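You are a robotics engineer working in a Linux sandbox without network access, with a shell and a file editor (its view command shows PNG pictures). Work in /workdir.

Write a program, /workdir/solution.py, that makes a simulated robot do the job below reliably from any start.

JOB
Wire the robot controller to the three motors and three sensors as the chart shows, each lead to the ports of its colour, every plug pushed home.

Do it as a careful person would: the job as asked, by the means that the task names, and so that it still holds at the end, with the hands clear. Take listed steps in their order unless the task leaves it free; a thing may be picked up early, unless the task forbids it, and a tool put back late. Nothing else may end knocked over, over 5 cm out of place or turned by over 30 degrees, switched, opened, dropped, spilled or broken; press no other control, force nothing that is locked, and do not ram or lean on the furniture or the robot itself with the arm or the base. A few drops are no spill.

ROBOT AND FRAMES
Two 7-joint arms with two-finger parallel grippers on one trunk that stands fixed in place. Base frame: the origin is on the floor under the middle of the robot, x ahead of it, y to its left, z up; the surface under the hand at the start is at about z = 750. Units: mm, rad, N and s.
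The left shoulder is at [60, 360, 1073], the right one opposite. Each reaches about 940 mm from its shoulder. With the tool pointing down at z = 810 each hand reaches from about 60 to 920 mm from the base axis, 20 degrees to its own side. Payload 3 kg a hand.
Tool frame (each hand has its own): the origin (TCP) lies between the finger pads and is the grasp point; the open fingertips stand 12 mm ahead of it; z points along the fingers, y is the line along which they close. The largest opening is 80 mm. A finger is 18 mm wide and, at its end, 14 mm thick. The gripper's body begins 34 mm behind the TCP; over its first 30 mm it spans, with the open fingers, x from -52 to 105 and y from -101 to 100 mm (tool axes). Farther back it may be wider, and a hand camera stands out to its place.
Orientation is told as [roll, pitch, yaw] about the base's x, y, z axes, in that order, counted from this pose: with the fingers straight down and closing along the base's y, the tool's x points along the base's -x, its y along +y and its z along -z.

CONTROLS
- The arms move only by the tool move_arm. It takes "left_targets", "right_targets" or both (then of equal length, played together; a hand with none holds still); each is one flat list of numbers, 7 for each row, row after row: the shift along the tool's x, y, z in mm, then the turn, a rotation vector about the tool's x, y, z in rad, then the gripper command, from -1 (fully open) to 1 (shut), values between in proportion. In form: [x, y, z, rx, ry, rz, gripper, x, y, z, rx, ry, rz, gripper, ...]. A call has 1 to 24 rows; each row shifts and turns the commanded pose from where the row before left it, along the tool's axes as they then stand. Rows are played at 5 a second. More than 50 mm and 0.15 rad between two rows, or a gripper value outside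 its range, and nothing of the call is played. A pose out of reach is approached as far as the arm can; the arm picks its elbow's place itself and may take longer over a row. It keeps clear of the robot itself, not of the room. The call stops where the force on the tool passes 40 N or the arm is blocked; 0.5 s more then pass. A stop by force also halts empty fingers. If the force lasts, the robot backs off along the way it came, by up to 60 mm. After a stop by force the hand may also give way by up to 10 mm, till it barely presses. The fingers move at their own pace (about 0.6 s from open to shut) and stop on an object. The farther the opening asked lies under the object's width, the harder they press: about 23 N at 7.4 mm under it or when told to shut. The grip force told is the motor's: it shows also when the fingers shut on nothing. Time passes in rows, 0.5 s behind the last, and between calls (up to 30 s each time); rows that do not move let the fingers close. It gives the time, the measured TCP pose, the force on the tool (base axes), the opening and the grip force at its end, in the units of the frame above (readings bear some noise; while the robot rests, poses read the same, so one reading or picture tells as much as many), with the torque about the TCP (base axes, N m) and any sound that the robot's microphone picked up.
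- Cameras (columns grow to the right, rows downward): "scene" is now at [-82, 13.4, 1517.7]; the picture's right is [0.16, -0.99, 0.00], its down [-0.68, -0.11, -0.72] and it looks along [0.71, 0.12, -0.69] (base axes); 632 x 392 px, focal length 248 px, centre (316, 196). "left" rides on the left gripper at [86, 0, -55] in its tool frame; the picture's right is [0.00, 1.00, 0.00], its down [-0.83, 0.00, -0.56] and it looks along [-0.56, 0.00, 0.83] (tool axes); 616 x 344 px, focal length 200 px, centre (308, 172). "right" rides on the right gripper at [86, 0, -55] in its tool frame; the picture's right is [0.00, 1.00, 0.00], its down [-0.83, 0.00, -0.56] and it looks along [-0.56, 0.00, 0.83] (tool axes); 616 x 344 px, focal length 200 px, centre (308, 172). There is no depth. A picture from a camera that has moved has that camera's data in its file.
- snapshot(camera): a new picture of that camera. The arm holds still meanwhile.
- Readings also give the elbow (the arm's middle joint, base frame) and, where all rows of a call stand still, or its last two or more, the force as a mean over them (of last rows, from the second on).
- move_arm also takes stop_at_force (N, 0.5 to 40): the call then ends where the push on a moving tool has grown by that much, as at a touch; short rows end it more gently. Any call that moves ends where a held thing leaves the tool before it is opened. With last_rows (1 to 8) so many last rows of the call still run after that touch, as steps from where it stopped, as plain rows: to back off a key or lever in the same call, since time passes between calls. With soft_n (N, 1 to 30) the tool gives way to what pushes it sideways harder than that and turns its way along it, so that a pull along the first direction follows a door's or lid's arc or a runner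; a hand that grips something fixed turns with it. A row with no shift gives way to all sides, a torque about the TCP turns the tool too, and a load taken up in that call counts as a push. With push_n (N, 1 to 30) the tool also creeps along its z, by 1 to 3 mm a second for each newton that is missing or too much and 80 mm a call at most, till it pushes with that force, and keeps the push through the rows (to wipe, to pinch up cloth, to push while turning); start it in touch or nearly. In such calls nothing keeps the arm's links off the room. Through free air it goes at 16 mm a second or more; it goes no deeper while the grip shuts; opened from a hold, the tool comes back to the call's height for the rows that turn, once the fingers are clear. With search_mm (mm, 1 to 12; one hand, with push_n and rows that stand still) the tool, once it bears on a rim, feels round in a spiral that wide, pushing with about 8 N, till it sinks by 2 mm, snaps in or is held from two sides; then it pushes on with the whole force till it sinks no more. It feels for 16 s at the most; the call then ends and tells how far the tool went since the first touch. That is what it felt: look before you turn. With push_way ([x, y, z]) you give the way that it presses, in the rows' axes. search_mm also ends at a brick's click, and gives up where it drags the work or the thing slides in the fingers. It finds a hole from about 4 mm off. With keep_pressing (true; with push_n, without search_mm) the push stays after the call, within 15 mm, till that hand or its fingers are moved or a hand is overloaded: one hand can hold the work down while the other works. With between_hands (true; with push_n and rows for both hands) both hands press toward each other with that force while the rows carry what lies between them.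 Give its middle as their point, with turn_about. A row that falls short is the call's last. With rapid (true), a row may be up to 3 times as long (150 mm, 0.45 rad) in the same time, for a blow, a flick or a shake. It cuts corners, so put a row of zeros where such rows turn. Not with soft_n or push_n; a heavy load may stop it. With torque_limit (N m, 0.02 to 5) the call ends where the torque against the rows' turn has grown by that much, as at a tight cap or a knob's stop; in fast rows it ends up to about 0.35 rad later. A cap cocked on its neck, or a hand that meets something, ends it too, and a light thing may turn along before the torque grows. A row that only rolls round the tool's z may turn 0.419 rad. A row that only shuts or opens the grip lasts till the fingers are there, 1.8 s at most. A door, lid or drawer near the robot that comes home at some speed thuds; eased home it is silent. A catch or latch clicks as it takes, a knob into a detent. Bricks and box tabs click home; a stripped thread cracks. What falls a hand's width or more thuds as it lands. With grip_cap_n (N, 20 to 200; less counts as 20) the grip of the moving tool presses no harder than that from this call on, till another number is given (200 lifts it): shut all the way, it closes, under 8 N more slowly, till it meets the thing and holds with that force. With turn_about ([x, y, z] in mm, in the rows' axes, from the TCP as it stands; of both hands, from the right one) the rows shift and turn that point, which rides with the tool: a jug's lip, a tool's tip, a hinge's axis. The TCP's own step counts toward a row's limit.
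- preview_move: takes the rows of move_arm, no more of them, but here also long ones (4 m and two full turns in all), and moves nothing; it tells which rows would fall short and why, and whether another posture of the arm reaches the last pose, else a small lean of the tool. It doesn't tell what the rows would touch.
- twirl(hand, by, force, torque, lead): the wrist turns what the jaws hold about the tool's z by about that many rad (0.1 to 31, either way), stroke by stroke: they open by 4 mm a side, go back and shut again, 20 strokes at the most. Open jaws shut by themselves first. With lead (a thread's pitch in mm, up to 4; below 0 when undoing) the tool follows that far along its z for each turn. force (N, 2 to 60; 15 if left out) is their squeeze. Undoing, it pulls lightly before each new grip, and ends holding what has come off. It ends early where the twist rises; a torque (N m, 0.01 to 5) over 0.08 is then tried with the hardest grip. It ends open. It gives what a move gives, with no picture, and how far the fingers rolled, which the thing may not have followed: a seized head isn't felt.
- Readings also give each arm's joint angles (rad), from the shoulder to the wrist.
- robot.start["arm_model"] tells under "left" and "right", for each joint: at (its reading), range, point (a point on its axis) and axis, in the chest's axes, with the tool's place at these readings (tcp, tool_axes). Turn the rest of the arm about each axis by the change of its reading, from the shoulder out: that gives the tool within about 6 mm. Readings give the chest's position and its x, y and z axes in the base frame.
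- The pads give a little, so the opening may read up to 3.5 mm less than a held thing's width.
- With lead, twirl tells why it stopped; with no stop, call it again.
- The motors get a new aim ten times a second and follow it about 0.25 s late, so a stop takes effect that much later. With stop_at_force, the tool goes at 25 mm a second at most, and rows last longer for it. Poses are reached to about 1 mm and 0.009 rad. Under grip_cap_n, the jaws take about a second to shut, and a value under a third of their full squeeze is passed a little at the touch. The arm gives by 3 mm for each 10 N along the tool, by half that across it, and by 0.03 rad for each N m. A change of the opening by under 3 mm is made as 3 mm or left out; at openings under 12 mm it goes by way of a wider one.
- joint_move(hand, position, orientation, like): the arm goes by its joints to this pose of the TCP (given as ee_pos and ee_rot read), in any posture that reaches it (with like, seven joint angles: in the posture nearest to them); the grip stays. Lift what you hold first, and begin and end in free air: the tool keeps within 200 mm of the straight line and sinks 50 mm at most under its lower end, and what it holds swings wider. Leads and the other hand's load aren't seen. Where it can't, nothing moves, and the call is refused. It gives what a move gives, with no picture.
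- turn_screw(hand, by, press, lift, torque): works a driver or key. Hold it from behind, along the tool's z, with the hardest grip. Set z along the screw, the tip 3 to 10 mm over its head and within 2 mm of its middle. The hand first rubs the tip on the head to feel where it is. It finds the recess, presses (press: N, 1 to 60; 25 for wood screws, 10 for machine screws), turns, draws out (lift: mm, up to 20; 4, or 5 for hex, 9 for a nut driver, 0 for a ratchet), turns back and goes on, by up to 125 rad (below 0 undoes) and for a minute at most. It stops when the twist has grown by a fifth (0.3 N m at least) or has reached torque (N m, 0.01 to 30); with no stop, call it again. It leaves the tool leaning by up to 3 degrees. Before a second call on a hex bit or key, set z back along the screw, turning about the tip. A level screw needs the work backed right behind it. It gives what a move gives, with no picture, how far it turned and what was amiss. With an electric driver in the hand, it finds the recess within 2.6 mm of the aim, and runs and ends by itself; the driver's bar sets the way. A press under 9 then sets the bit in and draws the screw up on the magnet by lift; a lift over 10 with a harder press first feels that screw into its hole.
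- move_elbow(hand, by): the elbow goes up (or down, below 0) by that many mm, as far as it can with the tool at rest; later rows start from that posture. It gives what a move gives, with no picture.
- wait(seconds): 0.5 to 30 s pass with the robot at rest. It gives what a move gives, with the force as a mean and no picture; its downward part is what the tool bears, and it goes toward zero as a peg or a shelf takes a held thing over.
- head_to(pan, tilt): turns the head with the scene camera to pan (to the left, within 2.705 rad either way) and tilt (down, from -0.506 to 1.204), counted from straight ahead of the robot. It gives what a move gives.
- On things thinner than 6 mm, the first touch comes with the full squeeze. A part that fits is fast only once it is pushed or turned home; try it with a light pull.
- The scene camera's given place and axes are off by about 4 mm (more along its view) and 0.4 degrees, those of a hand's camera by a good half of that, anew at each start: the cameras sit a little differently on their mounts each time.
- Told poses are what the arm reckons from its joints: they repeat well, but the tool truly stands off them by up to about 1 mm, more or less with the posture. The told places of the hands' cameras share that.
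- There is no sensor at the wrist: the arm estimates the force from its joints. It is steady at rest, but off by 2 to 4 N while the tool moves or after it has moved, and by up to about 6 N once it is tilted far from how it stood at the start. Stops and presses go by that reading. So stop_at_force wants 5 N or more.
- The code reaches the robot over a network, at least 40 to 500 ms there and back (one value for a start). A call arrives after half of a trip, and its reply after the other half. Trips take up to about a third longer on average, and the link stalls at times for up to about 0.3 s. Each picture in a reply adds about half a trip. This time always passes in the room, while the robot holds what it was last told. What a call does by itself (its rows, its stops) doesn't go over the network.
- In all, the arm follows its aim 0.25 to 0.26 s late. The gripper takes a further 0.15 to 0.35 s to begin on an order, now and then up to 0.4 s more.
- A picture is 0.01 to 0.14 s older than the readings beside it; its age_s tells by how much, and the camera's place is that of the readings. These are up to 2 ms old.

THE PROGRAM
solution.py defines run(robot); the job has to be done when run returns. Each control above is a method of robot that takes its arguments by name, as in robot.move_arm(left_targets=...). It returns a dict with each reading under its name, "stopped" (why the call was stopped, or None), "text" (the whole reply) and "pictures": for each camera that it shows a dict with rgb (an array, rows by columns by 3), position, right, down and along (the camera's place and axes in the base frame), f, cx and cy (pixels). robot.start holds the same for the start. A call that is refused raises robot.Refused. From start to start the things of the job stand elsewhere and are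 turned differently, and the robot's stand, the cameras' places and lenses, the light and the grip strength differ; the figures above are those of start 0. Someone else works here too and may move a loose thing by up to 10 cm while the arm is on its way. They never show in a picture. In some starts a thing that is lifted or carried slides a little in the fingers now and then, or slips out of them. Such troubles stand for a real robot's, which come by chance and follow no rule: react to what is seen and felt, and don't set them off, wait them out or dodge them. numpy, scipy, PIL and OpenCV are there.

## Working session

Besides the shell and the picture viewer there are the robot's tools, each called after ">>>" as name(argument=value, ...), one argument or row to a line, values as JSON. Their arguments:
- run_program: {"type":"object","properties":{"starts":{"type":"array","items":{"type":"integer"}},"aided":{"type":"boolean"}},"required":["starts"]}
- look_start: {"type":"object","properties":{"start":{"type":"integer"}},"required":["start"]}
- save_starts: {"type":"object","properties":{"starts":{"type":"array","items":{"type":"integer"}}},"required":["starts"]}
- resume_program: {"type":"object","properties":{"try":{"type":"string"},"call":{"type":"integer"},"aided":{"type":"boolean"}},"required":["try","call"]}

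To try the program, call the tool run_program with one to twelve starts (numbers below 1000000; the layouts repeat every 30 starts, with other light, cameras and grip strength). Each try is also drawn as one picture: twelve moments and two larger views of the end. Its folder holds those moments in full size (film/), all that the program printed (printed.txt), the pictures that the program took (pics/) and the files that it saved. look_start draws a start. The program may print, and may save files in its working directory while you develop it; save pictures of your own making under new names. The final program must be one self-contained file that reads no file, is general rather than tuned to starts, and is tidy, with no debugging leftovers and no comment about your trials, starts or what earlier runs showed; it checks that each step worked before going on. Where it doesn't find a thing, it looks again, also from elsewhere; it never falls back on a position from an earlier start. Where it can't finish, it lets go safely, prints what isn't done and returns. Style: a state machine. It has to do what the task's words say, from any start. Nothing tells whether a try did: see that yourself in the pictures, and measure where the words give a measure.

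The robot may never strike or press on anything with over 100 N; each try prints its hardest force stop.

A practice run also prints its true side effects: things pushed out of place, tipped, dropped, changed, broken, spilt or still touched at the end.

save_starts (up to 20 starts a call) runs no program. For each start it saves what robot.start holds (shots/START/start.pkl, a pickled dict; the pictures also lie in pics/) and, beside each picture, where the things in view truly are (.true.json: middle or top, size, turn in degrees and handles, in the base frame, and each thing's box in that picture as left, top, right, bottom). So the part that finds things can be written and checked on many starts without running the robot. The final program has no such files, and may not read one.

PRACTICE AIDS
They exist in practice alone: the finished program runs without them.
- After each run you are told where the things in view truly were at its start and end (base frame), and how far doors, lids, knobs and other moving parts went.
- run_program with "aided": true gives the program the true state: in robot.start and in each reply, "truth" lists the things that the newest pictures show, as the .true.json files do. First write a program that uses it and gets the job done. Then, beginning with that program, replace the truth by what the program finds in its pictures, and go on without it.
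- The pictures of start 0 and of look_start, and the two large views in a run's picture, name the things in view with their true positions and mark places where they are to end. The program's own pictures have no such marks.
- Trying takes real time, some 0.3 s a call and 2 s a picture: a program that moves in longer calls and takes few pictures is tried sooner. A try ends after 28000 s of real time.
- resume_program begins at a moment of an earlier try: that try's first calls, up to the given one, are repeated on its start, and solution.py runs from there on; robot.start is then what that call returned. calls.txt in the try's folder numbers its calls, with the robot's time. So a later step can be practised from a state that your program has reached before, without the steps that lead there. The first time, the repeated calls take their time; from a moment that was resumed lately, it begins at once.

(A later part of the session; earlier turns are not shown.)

>>> run_program(
  starts=[0,1,2,3,4,5,6,7,8,9,10,11],
  aided=true,
)

```text
start 0: the program ran to its end; ended at 55 s after 42 calls; force stops 0; side effects: none; picture: runs/015_start0/film.png
truly, at the start (base frame, mm): red motor lead middle [607.0, 486.0, 753.0]; red motor plug middle [732.0, 463.0, 757.0], turned -111.0 degrees; red motor plug middle [717.0, 422.0, 757.0], turned -111.0 degrees; yellow motor lead middle [563.0, 355.0, 753.0]; yellow motor plug middle [685.0, 322.0, 757.0], turned -115.0 degrees; yellow motor plug middle [667.0, 282.0, 757.0], turned -115.0 degrees; blue motor lead middle [557.0, 213.0, 753.0]; blue motor plug middle [680.0, 180.0, 757.0], turned -115.0 degrees; blue motor plug middle [661.0, 140.0, 757.0], turned -115.0 degrees; red sensor lead middle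 [618.0, 26.0, 753.0]; red sensor plug middle [731.0, 85.0, 757.0], turned -73.0 degrees; red sensor plug middle [744.0, 43.0, 757.0], turned -73.0 degrees; yellow sensor lead middle [577.0, -117.0, 756.0]; yellow sensor plug middle [688.0, -56.0, 758.0], turned -66.0 degrees; yellow sensor plug middle [701.0, -93.0, 758.0], turned -70.0 degrees; blue sensor lead middle [579.0, -112.0, 754.0]
truly, at the end (base frame, mm): red motor lead middle [607.0, 486.0, 753.0]; red motor plug middle [732.0, 463.0, 757.0], turned -111.0 degrees; red motor plug middle [717.0, 422.0, 757.0], turned -111.0 degrees; yellow motor lead middle [563.0, 355.0, 753.0]; yellow motor plug middle [685.0, 322.0, 757.0], turned -115.0 degrees; yellow motor plug middle [667.0, 282.0, 757.0], turned -115.0 degrees; blue motor lead middle [557.0, 213.0, 753.0]; blue motor plug middle [680.0, 180.0, 757.0], turned -115.0 degrees; blue motor plug middle [661.0, 140.0, 757.0], turned -115.0 degrees; red sensor lead middle [618.0, 26.0, 753.0]; red sensor plug middle [731.0, 85.0, 757.0], turned -73.0 degrees; red sensor plug middle [744.0, 43.0, 757.0], turned -73.0 degrees; yellow sensor lead middle [577.0, -117.0, 756.0]; yellow sensor plug middle [688.0, -56.0, 758.0], turned -66.0 degrees; yellow sensor plug middle [701.0, -93.0, 758.0], turned -70.0 degrees; blue sensor lead middle [579.0, -112.0, 754.0]

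start 1: the program ran to its end; ended at 67 s after 42 calls; force stops 0; side effects: none; picture: runs/015_start1/film.png
truly, at the start (base frame, mm): red motor lead middle [588.0, 371.0, 753.0]; red motor plug middle [713.0, 352.0, 757.0], turned -109.0 degrees; red motor plug middle [699.0, 310.0, 757.0], turned -109.0 degrees; yellow motor lead middle [572.0, 292.0, 753.0]; yellow motor plug middle [692.0, 251.0, 757.0], turned -119.0 degrees; yellow motor plug middle [670.0, 212.0, 757.0], turned -119.0 degrees; blue motor lead middle [613.0, 193.0, 753.0]; blue motor plug middle [740.0, 171.0, 757.0], turned -117.0 degrees; blue motor plug middle [720.0, 131.0, 757.0], turned -117.0 degrees; red sensor lead middle [598.0, 46.0, 753.0]; red sensor plug middle [722.0, 77.0, 757.0], turned -85.0 degrees; red sensor plug middle [725.0, 34.0, 757.0], turned -85.0 degrees; yellow sensor lead middle [595.0, -94.0, 753.0]; yellow sensor plug middle [709.0, -36.0, 757.0], turned -73.0 degrees; yellow sensor plug middle [722.0, -78.0, 757.0], turned -73.0 degrees; blue sensor lead middle [613.0, -247.0, 753.0]
truly, at the end (base frame, mm): red motor lead middle [588.0, 371.0, 753.0]; red motor plug middle [713.0, 352.0, 757.0], turned -109.0 degrees; red motor plug middle [699.0, 310.0, 757.0], turned -109.0 degrees; yellow motor lead middle [572.0, 292.0, 753.0]; yellow motor plug middle [692.0, 251.0, 757.0], turned -119.0 degrees; yellow motor plug middle [670.0, 212.0, 757.0], turned -119.0 degrees; blue motor lead middle [613.0, 193.0, 753.0]; blue motor plug middle [740.0, 171.0, 757.0], turned -117.0 degrees; blue motor plug middle [720.0, 131.0, 757.0], turned -117.0 degrees; red sensor lead middle [598.0, 46.0, 753.0]; red sensor plug middle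 [722.0, 77.0, 757.0], turned -85.0 degrees; red sensor plug middle [725.0, 34.0, 757.0], turned -85.0 degrees; yellow sensor lead middle [595.0, -94.0, 753.0]; yellow sensor plug middle [709.0, -36.0, 757.0], turned -73.0 degrees; yellow sensor plug middle [722.0, -78.0, 757.0], turned -73.0 degrees; blue sensor lead middle [613.0, -247.0, 753.0]

start 2: the program ran to its end; ended at 54 s after 42 calls; force stops 0; side effects: none; picture: runs/015_start2/film.png
truly, at the start (base frame, mm): red motor lead middle [525.0, 314.0, 754.0]; red motor plug middle [654.0, 339.0, 757.0], turned -92.0 degrees; red motor plug middle [646.0, 292.0, 758.0], turned -86.0 degrees; yellow motor lead middle [558.0, 252.0, 754.0]; yellow motor plug middle [682.0, 234.0, 757.0], turned -108.0 degrees; yellow motor plug middle [671.0, 191.0, 757.0], turned -110.0 degrees; blue motor lead middle [571.0, 5.0, 757.0]; blue motor plug middle [670.0, 87.0, 757.0], turned -57.0 degrees; blue motor plug middle [686.0, 51.0, 759.0], turned -57.0 degrees; red sensor lead middle [529.0, -55.0, 755.0]; red sensor plug middle [643.0, 8.0, 758.0], turned -70.0 degrees; red sensor plug middle [657.0, -48.0, 758.0], turned -76.0 degrees; yellow sensor lead middle [621.0, -37.0, 754.0]; yellow sensor plug middle [748.0, -46.0, 757.0], turned -106.0 degrees; yellow sensor plug middle [737.0, -88.0, 757.0], turned -105.0 degrees; blue sensor lead middle [564.0, -279.0, 753.0]
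truly, at the end (base frame, mm): red motor lead middle [525.0, 314.0, 754.0]; red motor plug middle [654.0, 339.0, 757.0], turned -92.0 degrees; red motor plug middle [646.0, 292.0, 758.0], turned -86.0 degrees; yellow motor lead middle [558.0, 252.0, 754.0]; yellow motor plug middle [682.0, 234.0, 757.0], turned -108.0 degrees; yellow motor plug middle [671.0, 191.0, 757.0], turned -110.0 degrees; blue motor lead middle [571.0, 5.0, 757.0]; blue motor plug middle [670.0, 87.0, 757.0], turned -57.0 degrees; blue motor plug middle [686.0, 51.0, 759.0], turned -57.0 degrees; red sensor lead middle [529.0, -55.0, 755.0]; red sensor plug middle [643.0, 8.0, 758.0], turned -70.0 degrees; red sensor plug middle [657.0, -48.0, 758.0], turned -76.0 degrees; yellow sensor lead middle [621.0, -37.0, 754.0]; yellow sensor plug middle [748.0, -46.0, 757.0], turned -106.0 degrees; yellow sensor plug middle [737.0, -88.0, 757.0], turned -105.0 degrees; blue sensor lead middle [564.0, -279.0, 753.0]

start 3: the program ran to its end; ended at 65 s after 42 calls; force stops 0; side effects: none; picture: runs/015_start3/film.png
truly, at the start (base frame, mm): red motor lead middle [462.0, 208.0, 753.0]; red motor plug middle [587.0, 234.0, 757.0], turned -88.0 degrees; red motor plug middle [588.0, 190.0, 757.0], turned -88.0 degrees; yellow motor lead middle [567.0, 178.0, 754.0]; yellow motor plug middle [690.0, 164.0, 757.0], turned -102.0 degrees; yellow motor plug middle [680.0, 121.0, 757.0], turned -102.0 degrees; blue motor lead middle [571.0, 63.0, 753.0]; blue motor plug middle [698.0, 76.0, 757.0], turned -94.0 degrees; blue motor plug middle [694.0, 32.0, 757.0], turned -94.0 degrees; red sensor lead middle [562.0, -231.0, 755.0]; red sensor plug middle [658.0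, -146.0, 757.0], turned -59.0 degrees; red sensor plug middle [681.0, -185.0, 758.0], turned -58.0 degrees; yellow sensor lead middle [535.0, -262.0, 754.0]; yellow sensor plug middle [661.0, -286.0, 757.0], turned -111.0 degrees; yellow sensor plug middle [637.0, -341.0, 757.0], turned -122.0 degrees; blue sensor lead middle [568.0, -398.0, 753.0]
truly, at the end (base frame, mm): red motor lead middle [462.0, 208.0, 753.0]; red motor plug middle [587.0, 234.0, 757.0], turned -88.0 degrees; red motor plug middle [588.0, 190.0, 757.0], turned -88.0 degrees; yellow motor lead middle [567.0, 178.0, 754.0]; yellow motor plug middle [690.0, 164.0, 757.0], turned -102.0 degrees; yellow motor plug middle [680.0, 121.0, 757.0], turned -102.0 degrees; blue motor lead middle [571.0, 63.0, 753.0]; blue motor plug middle [698.0, 76.0, 757.0], turned -94.0 degrees; blue motor plug middle [694.0, 32.0, 757.0], turned -94.0 degrees; red sensor lead middle [562.0, -231.0, 755.0]; red sensor plug middle [658.0, -146.0, 757.0], turned -59.0 degrees; red sensor plug middle [681.0, -185.0, 758.0], turned -58.0 degrees; yellow sensor lead middle [535.0, -262.0, 754.0]; yellow sensor plug middle [661.0, -286.0, 757.0], turned -111.0 degrees; yellow sensor plug middle [637.0, -341.0, 757.0], turned -122.0 degrees; blue sensor lead middle [568.0, -398.0, 753.0]

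start 4: the program ran to its end; ended at 60 s after 42 calls; force stops 0; side effects: none; picture: runs/015_start4/film.png
truly, at the start (base frame, mm): red motor lead middle [612.0, 271.0, 753.0]; red motor plug middle [733.0, 310.0, 757.0], turned -82.0 degrees; red motor plug middle [739.0, 267.0, 757.0], turned -82.0 degrees; yellow motor lead middle [552.0, 170.0, 753.0]; yellow motor plug middle [676.0, 195.0, 757.0], turned -89.0 degrees; yellow motor plug middle [677.0, 151.0, 757.0], turned -89.0 degrees; blue motor lead middle [557.0, 3.0, 753.0]; blue motor plug middle [676.0, 43.0, 757.0], turned -82.0 degrees; blue motor plug middle [684.0, 0.0, 757.0], turned -83.0 degrees; red sensor lead middle [539.0, -52.0, 755.0]; red sensor plug middle [665.0, -77.0, 757.0], turned -109.0 degrees; red sensor plug middle [653.0, -93.0, 757.0], turned -95.0 degrees; yellow sensor lead middle [479.0, -105.0, 753.0]; yellow sensor plug middle [607.0, -110.0, 757.0], turned -102.0 degrees; yellow sensor plug middle [597.0, -153.0, 757.0], turned -102.0 degrees; blue sensor lead middle [538.0, -354.0, 753.0]
truly, at the end (base frame, mm): red motor lead middle [612.0, 271.0, 753.0]; red motor plug middle [733.0, 310.0, 757.0], turned -82.0 degrees; red motor plug middle [739.0, 267.0, 757.0], turned -82.0 degrees; yellow motor lead middle [552.0, 170.0, 753.0]; yellow motor plug middle [676.0, 195.0, 757.0], turned -89.0 degrees; yellow motor plug middle [677.0, 151.0, 757.0], turned -89.0 degrees; blue motor lead middle [557.0, 3.0, 753.0]; blue motor plug middle [676.0, 43.0, 757.0], turned -82.0 degrees; blue motor plug middle [684.0, 0.0, 757.0], turned -83.0 degrees; red sensor lead middle [539.0, -52.0, 755.0]; red sensor plug middle [665.0,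 -77.0, 757.0], turned -109.0 degrees; red sensor plug middle [653.0, -93.0, 757.0], turned -95.0 degrees; yellow sensor lead middle [479.0, -105.0, 753.0]; yellow sensor plug middle [607.0, -110.0, 757.0], turned -102.0 degrees; yellow sensor plug middle [597.0, -153.0, 757.0], turned -102.0 degrees; blue sensor lead middle [538.0, -354.0, 753.0]

start 5: the program ran to its end; ended at 50 s after 42 calls; force stops 0; side effects: none; picture: runs/015_start5/film.png
truly, at the start (base frame, mm): red motor lead middle [609.0, 519.0, 753.0]; red motor plug middle [729.0, 479.0, 757.0], turned -119.0 degrees; red motor plug middle [708.0, 440.0, 757.0], turned -119.0 degrees; yellow motor lead middle [543.0, 282.0, 753.0]; yellow motor plug middle [669.0, 298.0, 757.0], turned -93.0 degrees; yellow motor plug middle [667.0, 254.0, 757.0], turned -93.0 degrees; blue motor lead middle [536.0, 135.0, 753.0]; blue motor plug middle [656.0, 175.0, 757.0], turned -82.0 degrees; blue motor plug middle [663.0, 132.0, 757.0], turned -82.0 degrees; red sensor lead middle [591.0, 60.0, 753.0]; red sensor plug middle [720.0, 65.0, 757.0], turned -96.0 degrees; red sensor plug middle [711.0, 22.0, 757.0], turned -92.0 degrees; yellow sensor lead middle [511.0, -2.0, 754.0]; yellow sensor plug middle [618.0, 63.0, 758.0], turned -74.0 degrees; yellow sensor plug middle [645.0, -5.0, 757.0], turned -84.0 degrees; blue sensor lead middle [545.0, -115.0, 753.0]
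truly, at the end (base frame, mm): red motor lead middle [609.0, 519.0, 753.0]; red motor plug middle [729.0, 479.0, 757.0], turned -119.0 degrees; red motor plug middle [708.0, 440.0, 757.0], turned -119.0 degrees; yellow motor lead middle [543.0, 282.0, 753.0]; yellow motor plug middle [669.0, 298.0, 757.0], turned -93.0 degrees; yellow motor plug middle [667.0, 254.0, 757.0], turned -93.0 degrees; blue motor lead middle [536.0, 135.0, 753.0]; blue motor plug middle [656.0, 175.0, 757.0], turned -82.0 degrees; blue motor plug middle [663.0, 132.0, 757.0], turned -82.0 degrees; red sensor lead middle [591.0, 60.0, 753.0]; red sensor plug middle [720.0, 65.0, 757.0], turned -96.0 degrees; red sensor plug middle [711.0, 22.0, 757.0], turned -92.0 degrees; yellow sensor lead middle [511.0, -2.0, 754.0]; yellow sensor plug middle [618.0, 63.0, 758.0], turned -74.0 degrees; yellow sensor plug middle [645.0, -5.0, 757.0], turned -84.0 degrees; blue sensor lead middle [545.0, -115.0, 753.0]

start 6: the program ran to its end; ended at 52 s after 42 calls; force stops 0; side effects: none; picture: runs/015_start6/film.png
truly, at the start (base frame, mm): red motor lead middle [524.0, 319.0, 753.0]; red motor plug middle [646.0, 284.0, 757.0], turned -116.0 degrees; red motor plug middle [626.0, 244.0, 757.0], turned -116.0 degrees; yellow motor lead middle [470.0, 57.0, 755.0]; yellow motor plug middle [577.0, 117.0, 757.0], turned -75.0 degrees; yellow motor plug middle [600.0, 73.0, 757.0], turned -76.0 degrees; blue motor lead middle [470.0, 17.0, 754.0]; blue motor plug middle [596.0, 3.0, 757.0], turned -106.0 degrees; blue motor plug middle [584.0, -38.0, 757.0], turned -104.0 degrees; red sensor lead middle [425.0, -138.0, 753.0]; red sensor plug middle [550.0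, -116.0, 757.0], turned -90.0 degrees; red sensor plug middle [551.0, -160.0, 757.0], turned -92.0 degrees; yellow sensor lead middle [436.0, -183.0, 755.0]; yellow sensor plug middle [562.0, -217.0, 757.0], turned -112.0 degrees; yellow sensor plug middle [540.0, -252.0, 757.0], turned -114.0 degrees; blue sensor lead middle [459.0, -392.0, 753.0]
truly, at the end (base frame, mm): red motor lead middle [524.0, 319.0, 753.0]; red motor plug middle [646.0, 284.0, 757.0], turned -116.0 degrees; red motor plug middle [626.0, 244.0, 757.0], turned -116.0 degrees; yellow motor lead middle [470.0, 57.0, 755.0]; yellow motor plug middle [577.0, 117.0, 757.0], turned -75.0 degrees; yellow motor plug middle [600.0, 73.0, 757.0], turned -76.0 degrees; blue motor lead middle [470.0, 17.0, 754.0]; blue motor plug middle [596.0, 3.0, 757.0], turned -106.0 degrees; blue motor plug middle [584.0, -38.0, 757.0], turned -104.0 degrees; red sensor lead middle [425.0, -138.0, 753.0]; red sensor plug middle [550.0, -116.0, 757.0], turned -90.0 degrees; red sensor plug middle [551.0, -160.0, 757.0], turned -92.0 degrees; yellow sensor lead middle [436.0, -183.0, 755.0]; yellow sensor plug middle [562.0, -217.0, 757.0], turned -112.0 degrees; yellow sensor plug middle [540.0, -252.0, 757.0], turned -114.0 degrees; blue sensor lead middle [459.0, -392.0, 753.0]

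start 7: the program ran to its end; ended at 59 s after 42 calls; force stops 0; side effects: none; picture: runs/015_start7/film.png
truly, at the start (base frame, mm): red motor lead middle [562.0, 309.0, 753.0]; red motor plug middle [685.0, 340.0, 757.0], turned -86.0 degrees; red motor plug middle [688.0, 296.0, 757.0], turned -86.0 degrees; yellow motor lead middle [573.0, 230.0, 753.0]; yellow motor plug middle [700.0, 228.0, 757.0], turned -101.0 degrees; yellow motor plug middle [691.0, 185.0, 757.0], turned -101.0 degrees; blue motor lead middle [626.0, 163.0, 753.0]; blue motor plug middle [751.0, 127.0, 757.0], turned -129.0 degrees; blue motor plug middle [723.0, 93.0, 757.0], turned -129.0 degrees; red sensor lead middle [568.0, -73.0, 753.0]; red sensor plug middle [691.0, -42.0, 757.0], turned -86.0 degrees; red sensor plug middle [695.0, -85.0, 757.0], turned -86.0 degrees; yellow sensor lead middle [554.0, -192.0, 753.0]; yellow sensor plug middle [682.0, -186.0, 757.0], turned -97.0 degrees; yellow sensor plug middle [676.0, -229.0, 757.0], turned -97.0 degrees; blue sensor lead middle [478.0, -233.0, 753.0]
truly, at the end (base frame, mm): red motor lead middle [562.0, 309.0, 753.0]; red motor plug middle [685.0, 340.0, 757.0], turned -86.0 degrees; red motor plug middle [688.0, 296.0, 757.0], turned -86.0 degrees; yellow motor lead middle [573.0, 230.0, 753.0]; yellow motor plug middle [700.0, 228.0, 757.0], turned -101.0 degrees; yellow motor plug middle [691.0, 185.0, 757.0], turned -101.0 degrees; blue motor lead middle [626.0, 163.0, 753.0]; blue motor plug middle [751.0, 127.0, 757.0], turned -129.0 degrees; blue motor plug middle [723.0, 93.0, 757.0], turned -129.0 degrees; red sensor lead middle [568.0, -73.0, 753.0]; red sensor plug middle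 [691.0, -42.0, 757.0], turned -86.0 degrees; red sensor plug middle [695.0, -85.0, 757.0], turned -86.0 degrees; yellow sensor lead middle [554.0, -192.0, 753.0]; yellow sensor plug middle [682.0, -186.0, 757.0], turned -97.0 degrees; yellow sensor plug middle [676.0, -229.0, 757.0], turned -97.0 degrees; blue sensor lead middle [478.0, -233.0, 753.0]

start 8: the program ran to its end; ended at 48 s after 42 calls; force stops 0; side effects: none; picture: runs/015_start8/film.png
truly, at the start (base frame, mm): red motor lead middle [554.0, 300.0, 755.0]; red motor plug middle [669.0, 353.0, 757.0], turned -70.0 degrees; red motor plug middle [677.0, 321.0, 757.0], turned -72.0 degrees; yellow motor lead middle [522.0, 246.0, 753.0]; yellow motor plug middle [647.0, 238.0, 757.0], turned -102.0 degrees; yellow motor plug middle [642.0, 203.0, 757.0], turned -100.0 degrees; blue motor lead middle [497.0, 41.0, 753.0]; blue motor plug middle [619.0, 61.0, 757.0], turned -87.0 degrees; blue motor plug middle [624.0, 34.0, 757.0], turned -86.0 degrees; red sensor lead middle [575.0, -36.0, 753.0]; red sensor plug middle [697.0, -71.0, 757.0], turned -114.0 degrees; red sensor plug middle [678.0, -111.0, 757.0], turned -115.0 degrees; yellow sensor lead middle [468.0, -128.0, 753.0]; yellow sensor plug middle [595.0, -135.0, 757.0], turned -103.0 degrees; yellow sensor plug middle [585.0, -178.0, 757.0], turned -103.0 degrees; blue sensor lead middle [488.0, -303.0, 753.0]
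truly, at the end (base frame, mm): red motor lead middle [554.0, 300.0, 755.0]; red motor plug middle [669.0, 353.0, 757.0], turned -70.0 degrees; red motor plug middle [677.0, 321.0, 757.0], turned -72.0 degrees; yellow motor lead middle [522.0, 246.0, 753.0]; yellow motor plug middle [647.0, 238.0, 757.0], turned -102.0 degrees; yellow motor plug middle [642.0, 203.0, 757.0], turned -100.0 degrees; blue motor lead middle [497.0, 41.0, 753.0]; blue motor plug middle [619.0, 61.0, 757.0], turned -87.0 degrees; blue motor plug middle [624.0, 34.0, 757.0], turned -86.0 degrees; red sensor lead middle [575.0, -36.0, 753.0]; red sensor plug middle [697.0, -71.0, 757.0], turned -114.0 degrees; red sensor plug middle [678.0, -111.0, 757.0], turned -115.0 degrees; yellow sensor lead middle [468.0, -128.0, 753.0]; yellow sensor plug middle [595.0, -135.0, 757.0], turned -103.0 degrees; yellow sensor plug middle [585.0, -178.0, 757.0], turned -103.0 degrees; blue sensor lead middle [488.0, -303.0, 753.0]

start 9: the program ran to its end; ended at 47 s after 42 calls; force stops 0; side effects: none; picture: runs/015_start9/film.png
truly, at the start (base frame, mm): red motor lead middle [537.0, 284.0, 753.0]; red motor plug middle [662.0, 260.0, 757.0], turned -111.0 degrees; red motor plug middle [646.0, 219.0, 757.0], turned -111.0 degrees; yellow motor lead middle [450.0, 27.0, 753.0]; yellow motor plug middle [570.0, 70.0, 757.0], turned -81.0 degrees; yellow motor plug middle [577.0, 26.0, 757.0], turned -81.0 degrees; blue motor lead middle [571.0, -7.0, 753.0]; blue motor plug middle [682.0, 59.0, 757.0], turned -75.0 degrees; blue motor plug middle [693.0, 17.0, 757.0], turned -75.0 degrees; red sensor lead middle [553.0, -87.0, 753.0]; red sensor plug middle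 [674.0, -48.0, 757.0], turned -82.0 degrees; red sensor plug middle [680.0, -92.0, 757.0], turned -82.0 degrees; yellow sensor lead middle [489.0, -265.0, 753.0]; yellow sensor plug middle [610.0, -223.0, 757.0], turned -81.0 degrees; yellow sensor plug middle [617.0, -266.0, 757.0], turned -81.0 degrees; blue sensor lead middle [444.0, -382.0, 753.0]
truly, at the end (base frame, mm): red motor lead middle [537.0, 284.0, 753.0]; red motor plug middle [662.0, 260.0, 757.0], turned -111.0 degrees; red motor plug middle [646.0, 219.0, 757.0], turned -111.0 degrees; yellow motor lead middle [450.0, 27.0, 753.0]; yellow motor plug middle [570.0, 70.0, 757.0], turned -81.0 degrees; yellow motor plug middle [577.0, 26.0, 757.0], turned -81.0 degrees; blue motor lead middle [571.0, -7.0, 753.0]; blue motor plug middle [682.0, 59.0, 757.0], turned -75.0 degrees; blue motor plug middle [693.0, 17.0, 757.0], turned -75.0 degrees; red sensor lead middle [553.0, -87.0, 753.0]; red sensor plug middle [674.0, -48.0, 757.0], turned -82.0 degrees; red sensor plug middle [680.0, -92.0, 757.0], turned -82.0 degrees; yellow sensor lead middle [489.0, -265.0, 753.0]; yellow sensor plug middle [610.0, -223.0, 757.0], turned -81.0 degrees; yellow sensor plug middle [617.0, -266.0, 757.0], turned -81.0 degrees; blue sensor lead middle [444.0, -382.0, 753.0]

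start 10: the program ran to its end; ended at 59 s after 42 calls; force stops 0; side effects: none; picture: runs/015_start10/film.png
truly, at the start (base frame, mm): red motor lead middle [453.0, 349.0, 753.0]; red motor plug middle [579.0, 370.0, 757.0], turned -91.0 degrees; red motor plug middle [578.0, 326.0, 757.0], turned -91.0 degrees; yellow motor lead middle [551.0, 294.0, 753.0]; yellow motor plug middle [680.0, 287.0, 757.0], turned -113.0 degrees; yellow motor plug middle [663.0, 247.0, 757.0], turned -113.0 degrees; blue motor lead middle [536.0, 181.0, 753.0]; blue motor plug middle [660.0, 203.0, 757.0], turned -90.0 degrees; blue motor plug middle [661.0, 159.0, 757.0], turned -90.0 degrees; red sensor lead middle [579.0, 0.0, 753.0]; red sensor plug middle [680.0, 77.0, 757.0], turned -63.0 degrees; red sensor plug middle [700.0, 37.0, 757.0], turned -63.0 degrees; yellow sensor lead middle [475.0, -153.0, 753.0]; yellow sensor plug middle [597.0, -116.0, 757.0], turned -83.0 degrees; yellow sensor plug middle [603.0, -160.0, 757.0], turned -83.0 degrees; blue sensor lead middle [537.0, -268.0, 753.0]
truly, at the end (base frame, mm): red motor lead middle [453.0, 349.0, 753.0]; red motor plug middle [579.0, 370.0, 757.0], turned -91.0 degrees; red motor plug middle [578.0, 326.0, 757.0], turned -91.0 degrees; yellow motor lead middle [551.0, 294.0, 753.0]; yellow motor plug middle [680.0, 287.0, 757.0], turned -113.0 degrees; yellow motor plug middle [663.0, 247.0, 757.0], turned -113.0 degrees; blue motor lead middle [536.0, 181.0, 753.0]; blue motor plug middle [660.0, 203.0, 757.0], turned -90.0 degrees; blue motor plug middle [661.0, 159.0, 757.0], turned -90.0 degrees; red sensor lead middle [579.0, 0.0, 753.0]; red sensor plug middle [680.0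, 77.0, 757.0], turned -63.0 degrees; red sensor plug middle [700.0, 37.0, 757.0], turned -63.0 degrees; yellow sensor lead middle [475.0, -153.0, 753.0]; yellow sensor plug middle [597.0, -116.0, 757.0], turned -83.0 degrees; yellow sensor plug middle [603.0, -160.0, 757.0], turned -83.0 degrees; blue sensor lead middle [537.0, -268.0, 753.0]

start 11: the program ran to its end; ended at 56 s after 42 calls; force stops 0; side effects: none; picture: runs/015_start11/film.png
truly, at the start (base frame, mm): red motor lead middle [472.0, 367.0, 753.0]; red motor plug middle [595.0, 337.0, 757.0], turned -114.0 degrees; red motor plug middle [578.0, 297.0, 757.0], turned -114.0 degrees; yellow motor lead middle [567.0, 161.0, 753.0]; yellow motor plug middle [659.0, 248.0, 757.0], turned -57.0 degrees; yellow motor plug middle [683.0, 212.0, 757.0], turned -57.0 degrees; blue motor lead middle [543.0, 57.0, 753.0]; blue motor plug middle [657.0, 113.0, 757.0], turned -74.0 degrees; blue motor plug middle [669.0, 71.0, 757.0], turned -74.0 degrees; red sensor lead middle [580.0, -27.0, 753.0]; red sensor plug middle [707.0, -14.0, 757.0], turned -94.0 degrees; red sensor plug middle [704.0, -58.0, 757.0], turned -94.0 degrees; yellow sensor lead middle [532.0, -167.0, 753.0]; yellow sensor plug middle [647.0, -112.0, 757.0], turned -74.0 degrees; yellow sensor plug middle [659.0, -154.0, 757.0], turned -74.0 degrees; blue sensor lead middle [569.0, -322.0, 753.0]
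truly, at the end (base frame, mm): red motor lead middle [472.0, 367.0, 753.0]; red motor plug middle [595.0, 337.0, 757.0], turned -114.0 degrees; red motor plug middle [578.0, 297.0, 757.0], turned -114.0 degrees; yellow motor lead middle [567.0, 161.0, 753.0]; yellow motor plug middle [659.0, 248.0, 757.0], turned -57.0 degrees; yellow motor plug middle [683.0, 212.0, 757.0], turned -57.0 degrees; blue motor lead middle [543.0, 57.0, 753.0]; blue motor plug middle [657.0, 113.0, 757.0], turned -74.0 degrees; blue motor plug middle [669.0, 71.0, 757.0], turned -74.0 degrees; red sensor lead middle [580.0, -27.0, 753.0]; red sensor plug middle [707.0, -14.0, 757.0], turned -94.0 degrees; red sensor plug middle [704.0, -58.0, 757.0], turned -94.0 degrees; yellow sensor lead middle [532.0, -167.0, 753.0]; yellow sensor plug middle [647.0, -112.0, 757.0], turned -74.0 degrees; yellow sensor plug middle [659.0, -154.0, 757.0], turned -74.0 degrees; blue sensor lead middle [569.0, -322.0, 753.0]
```

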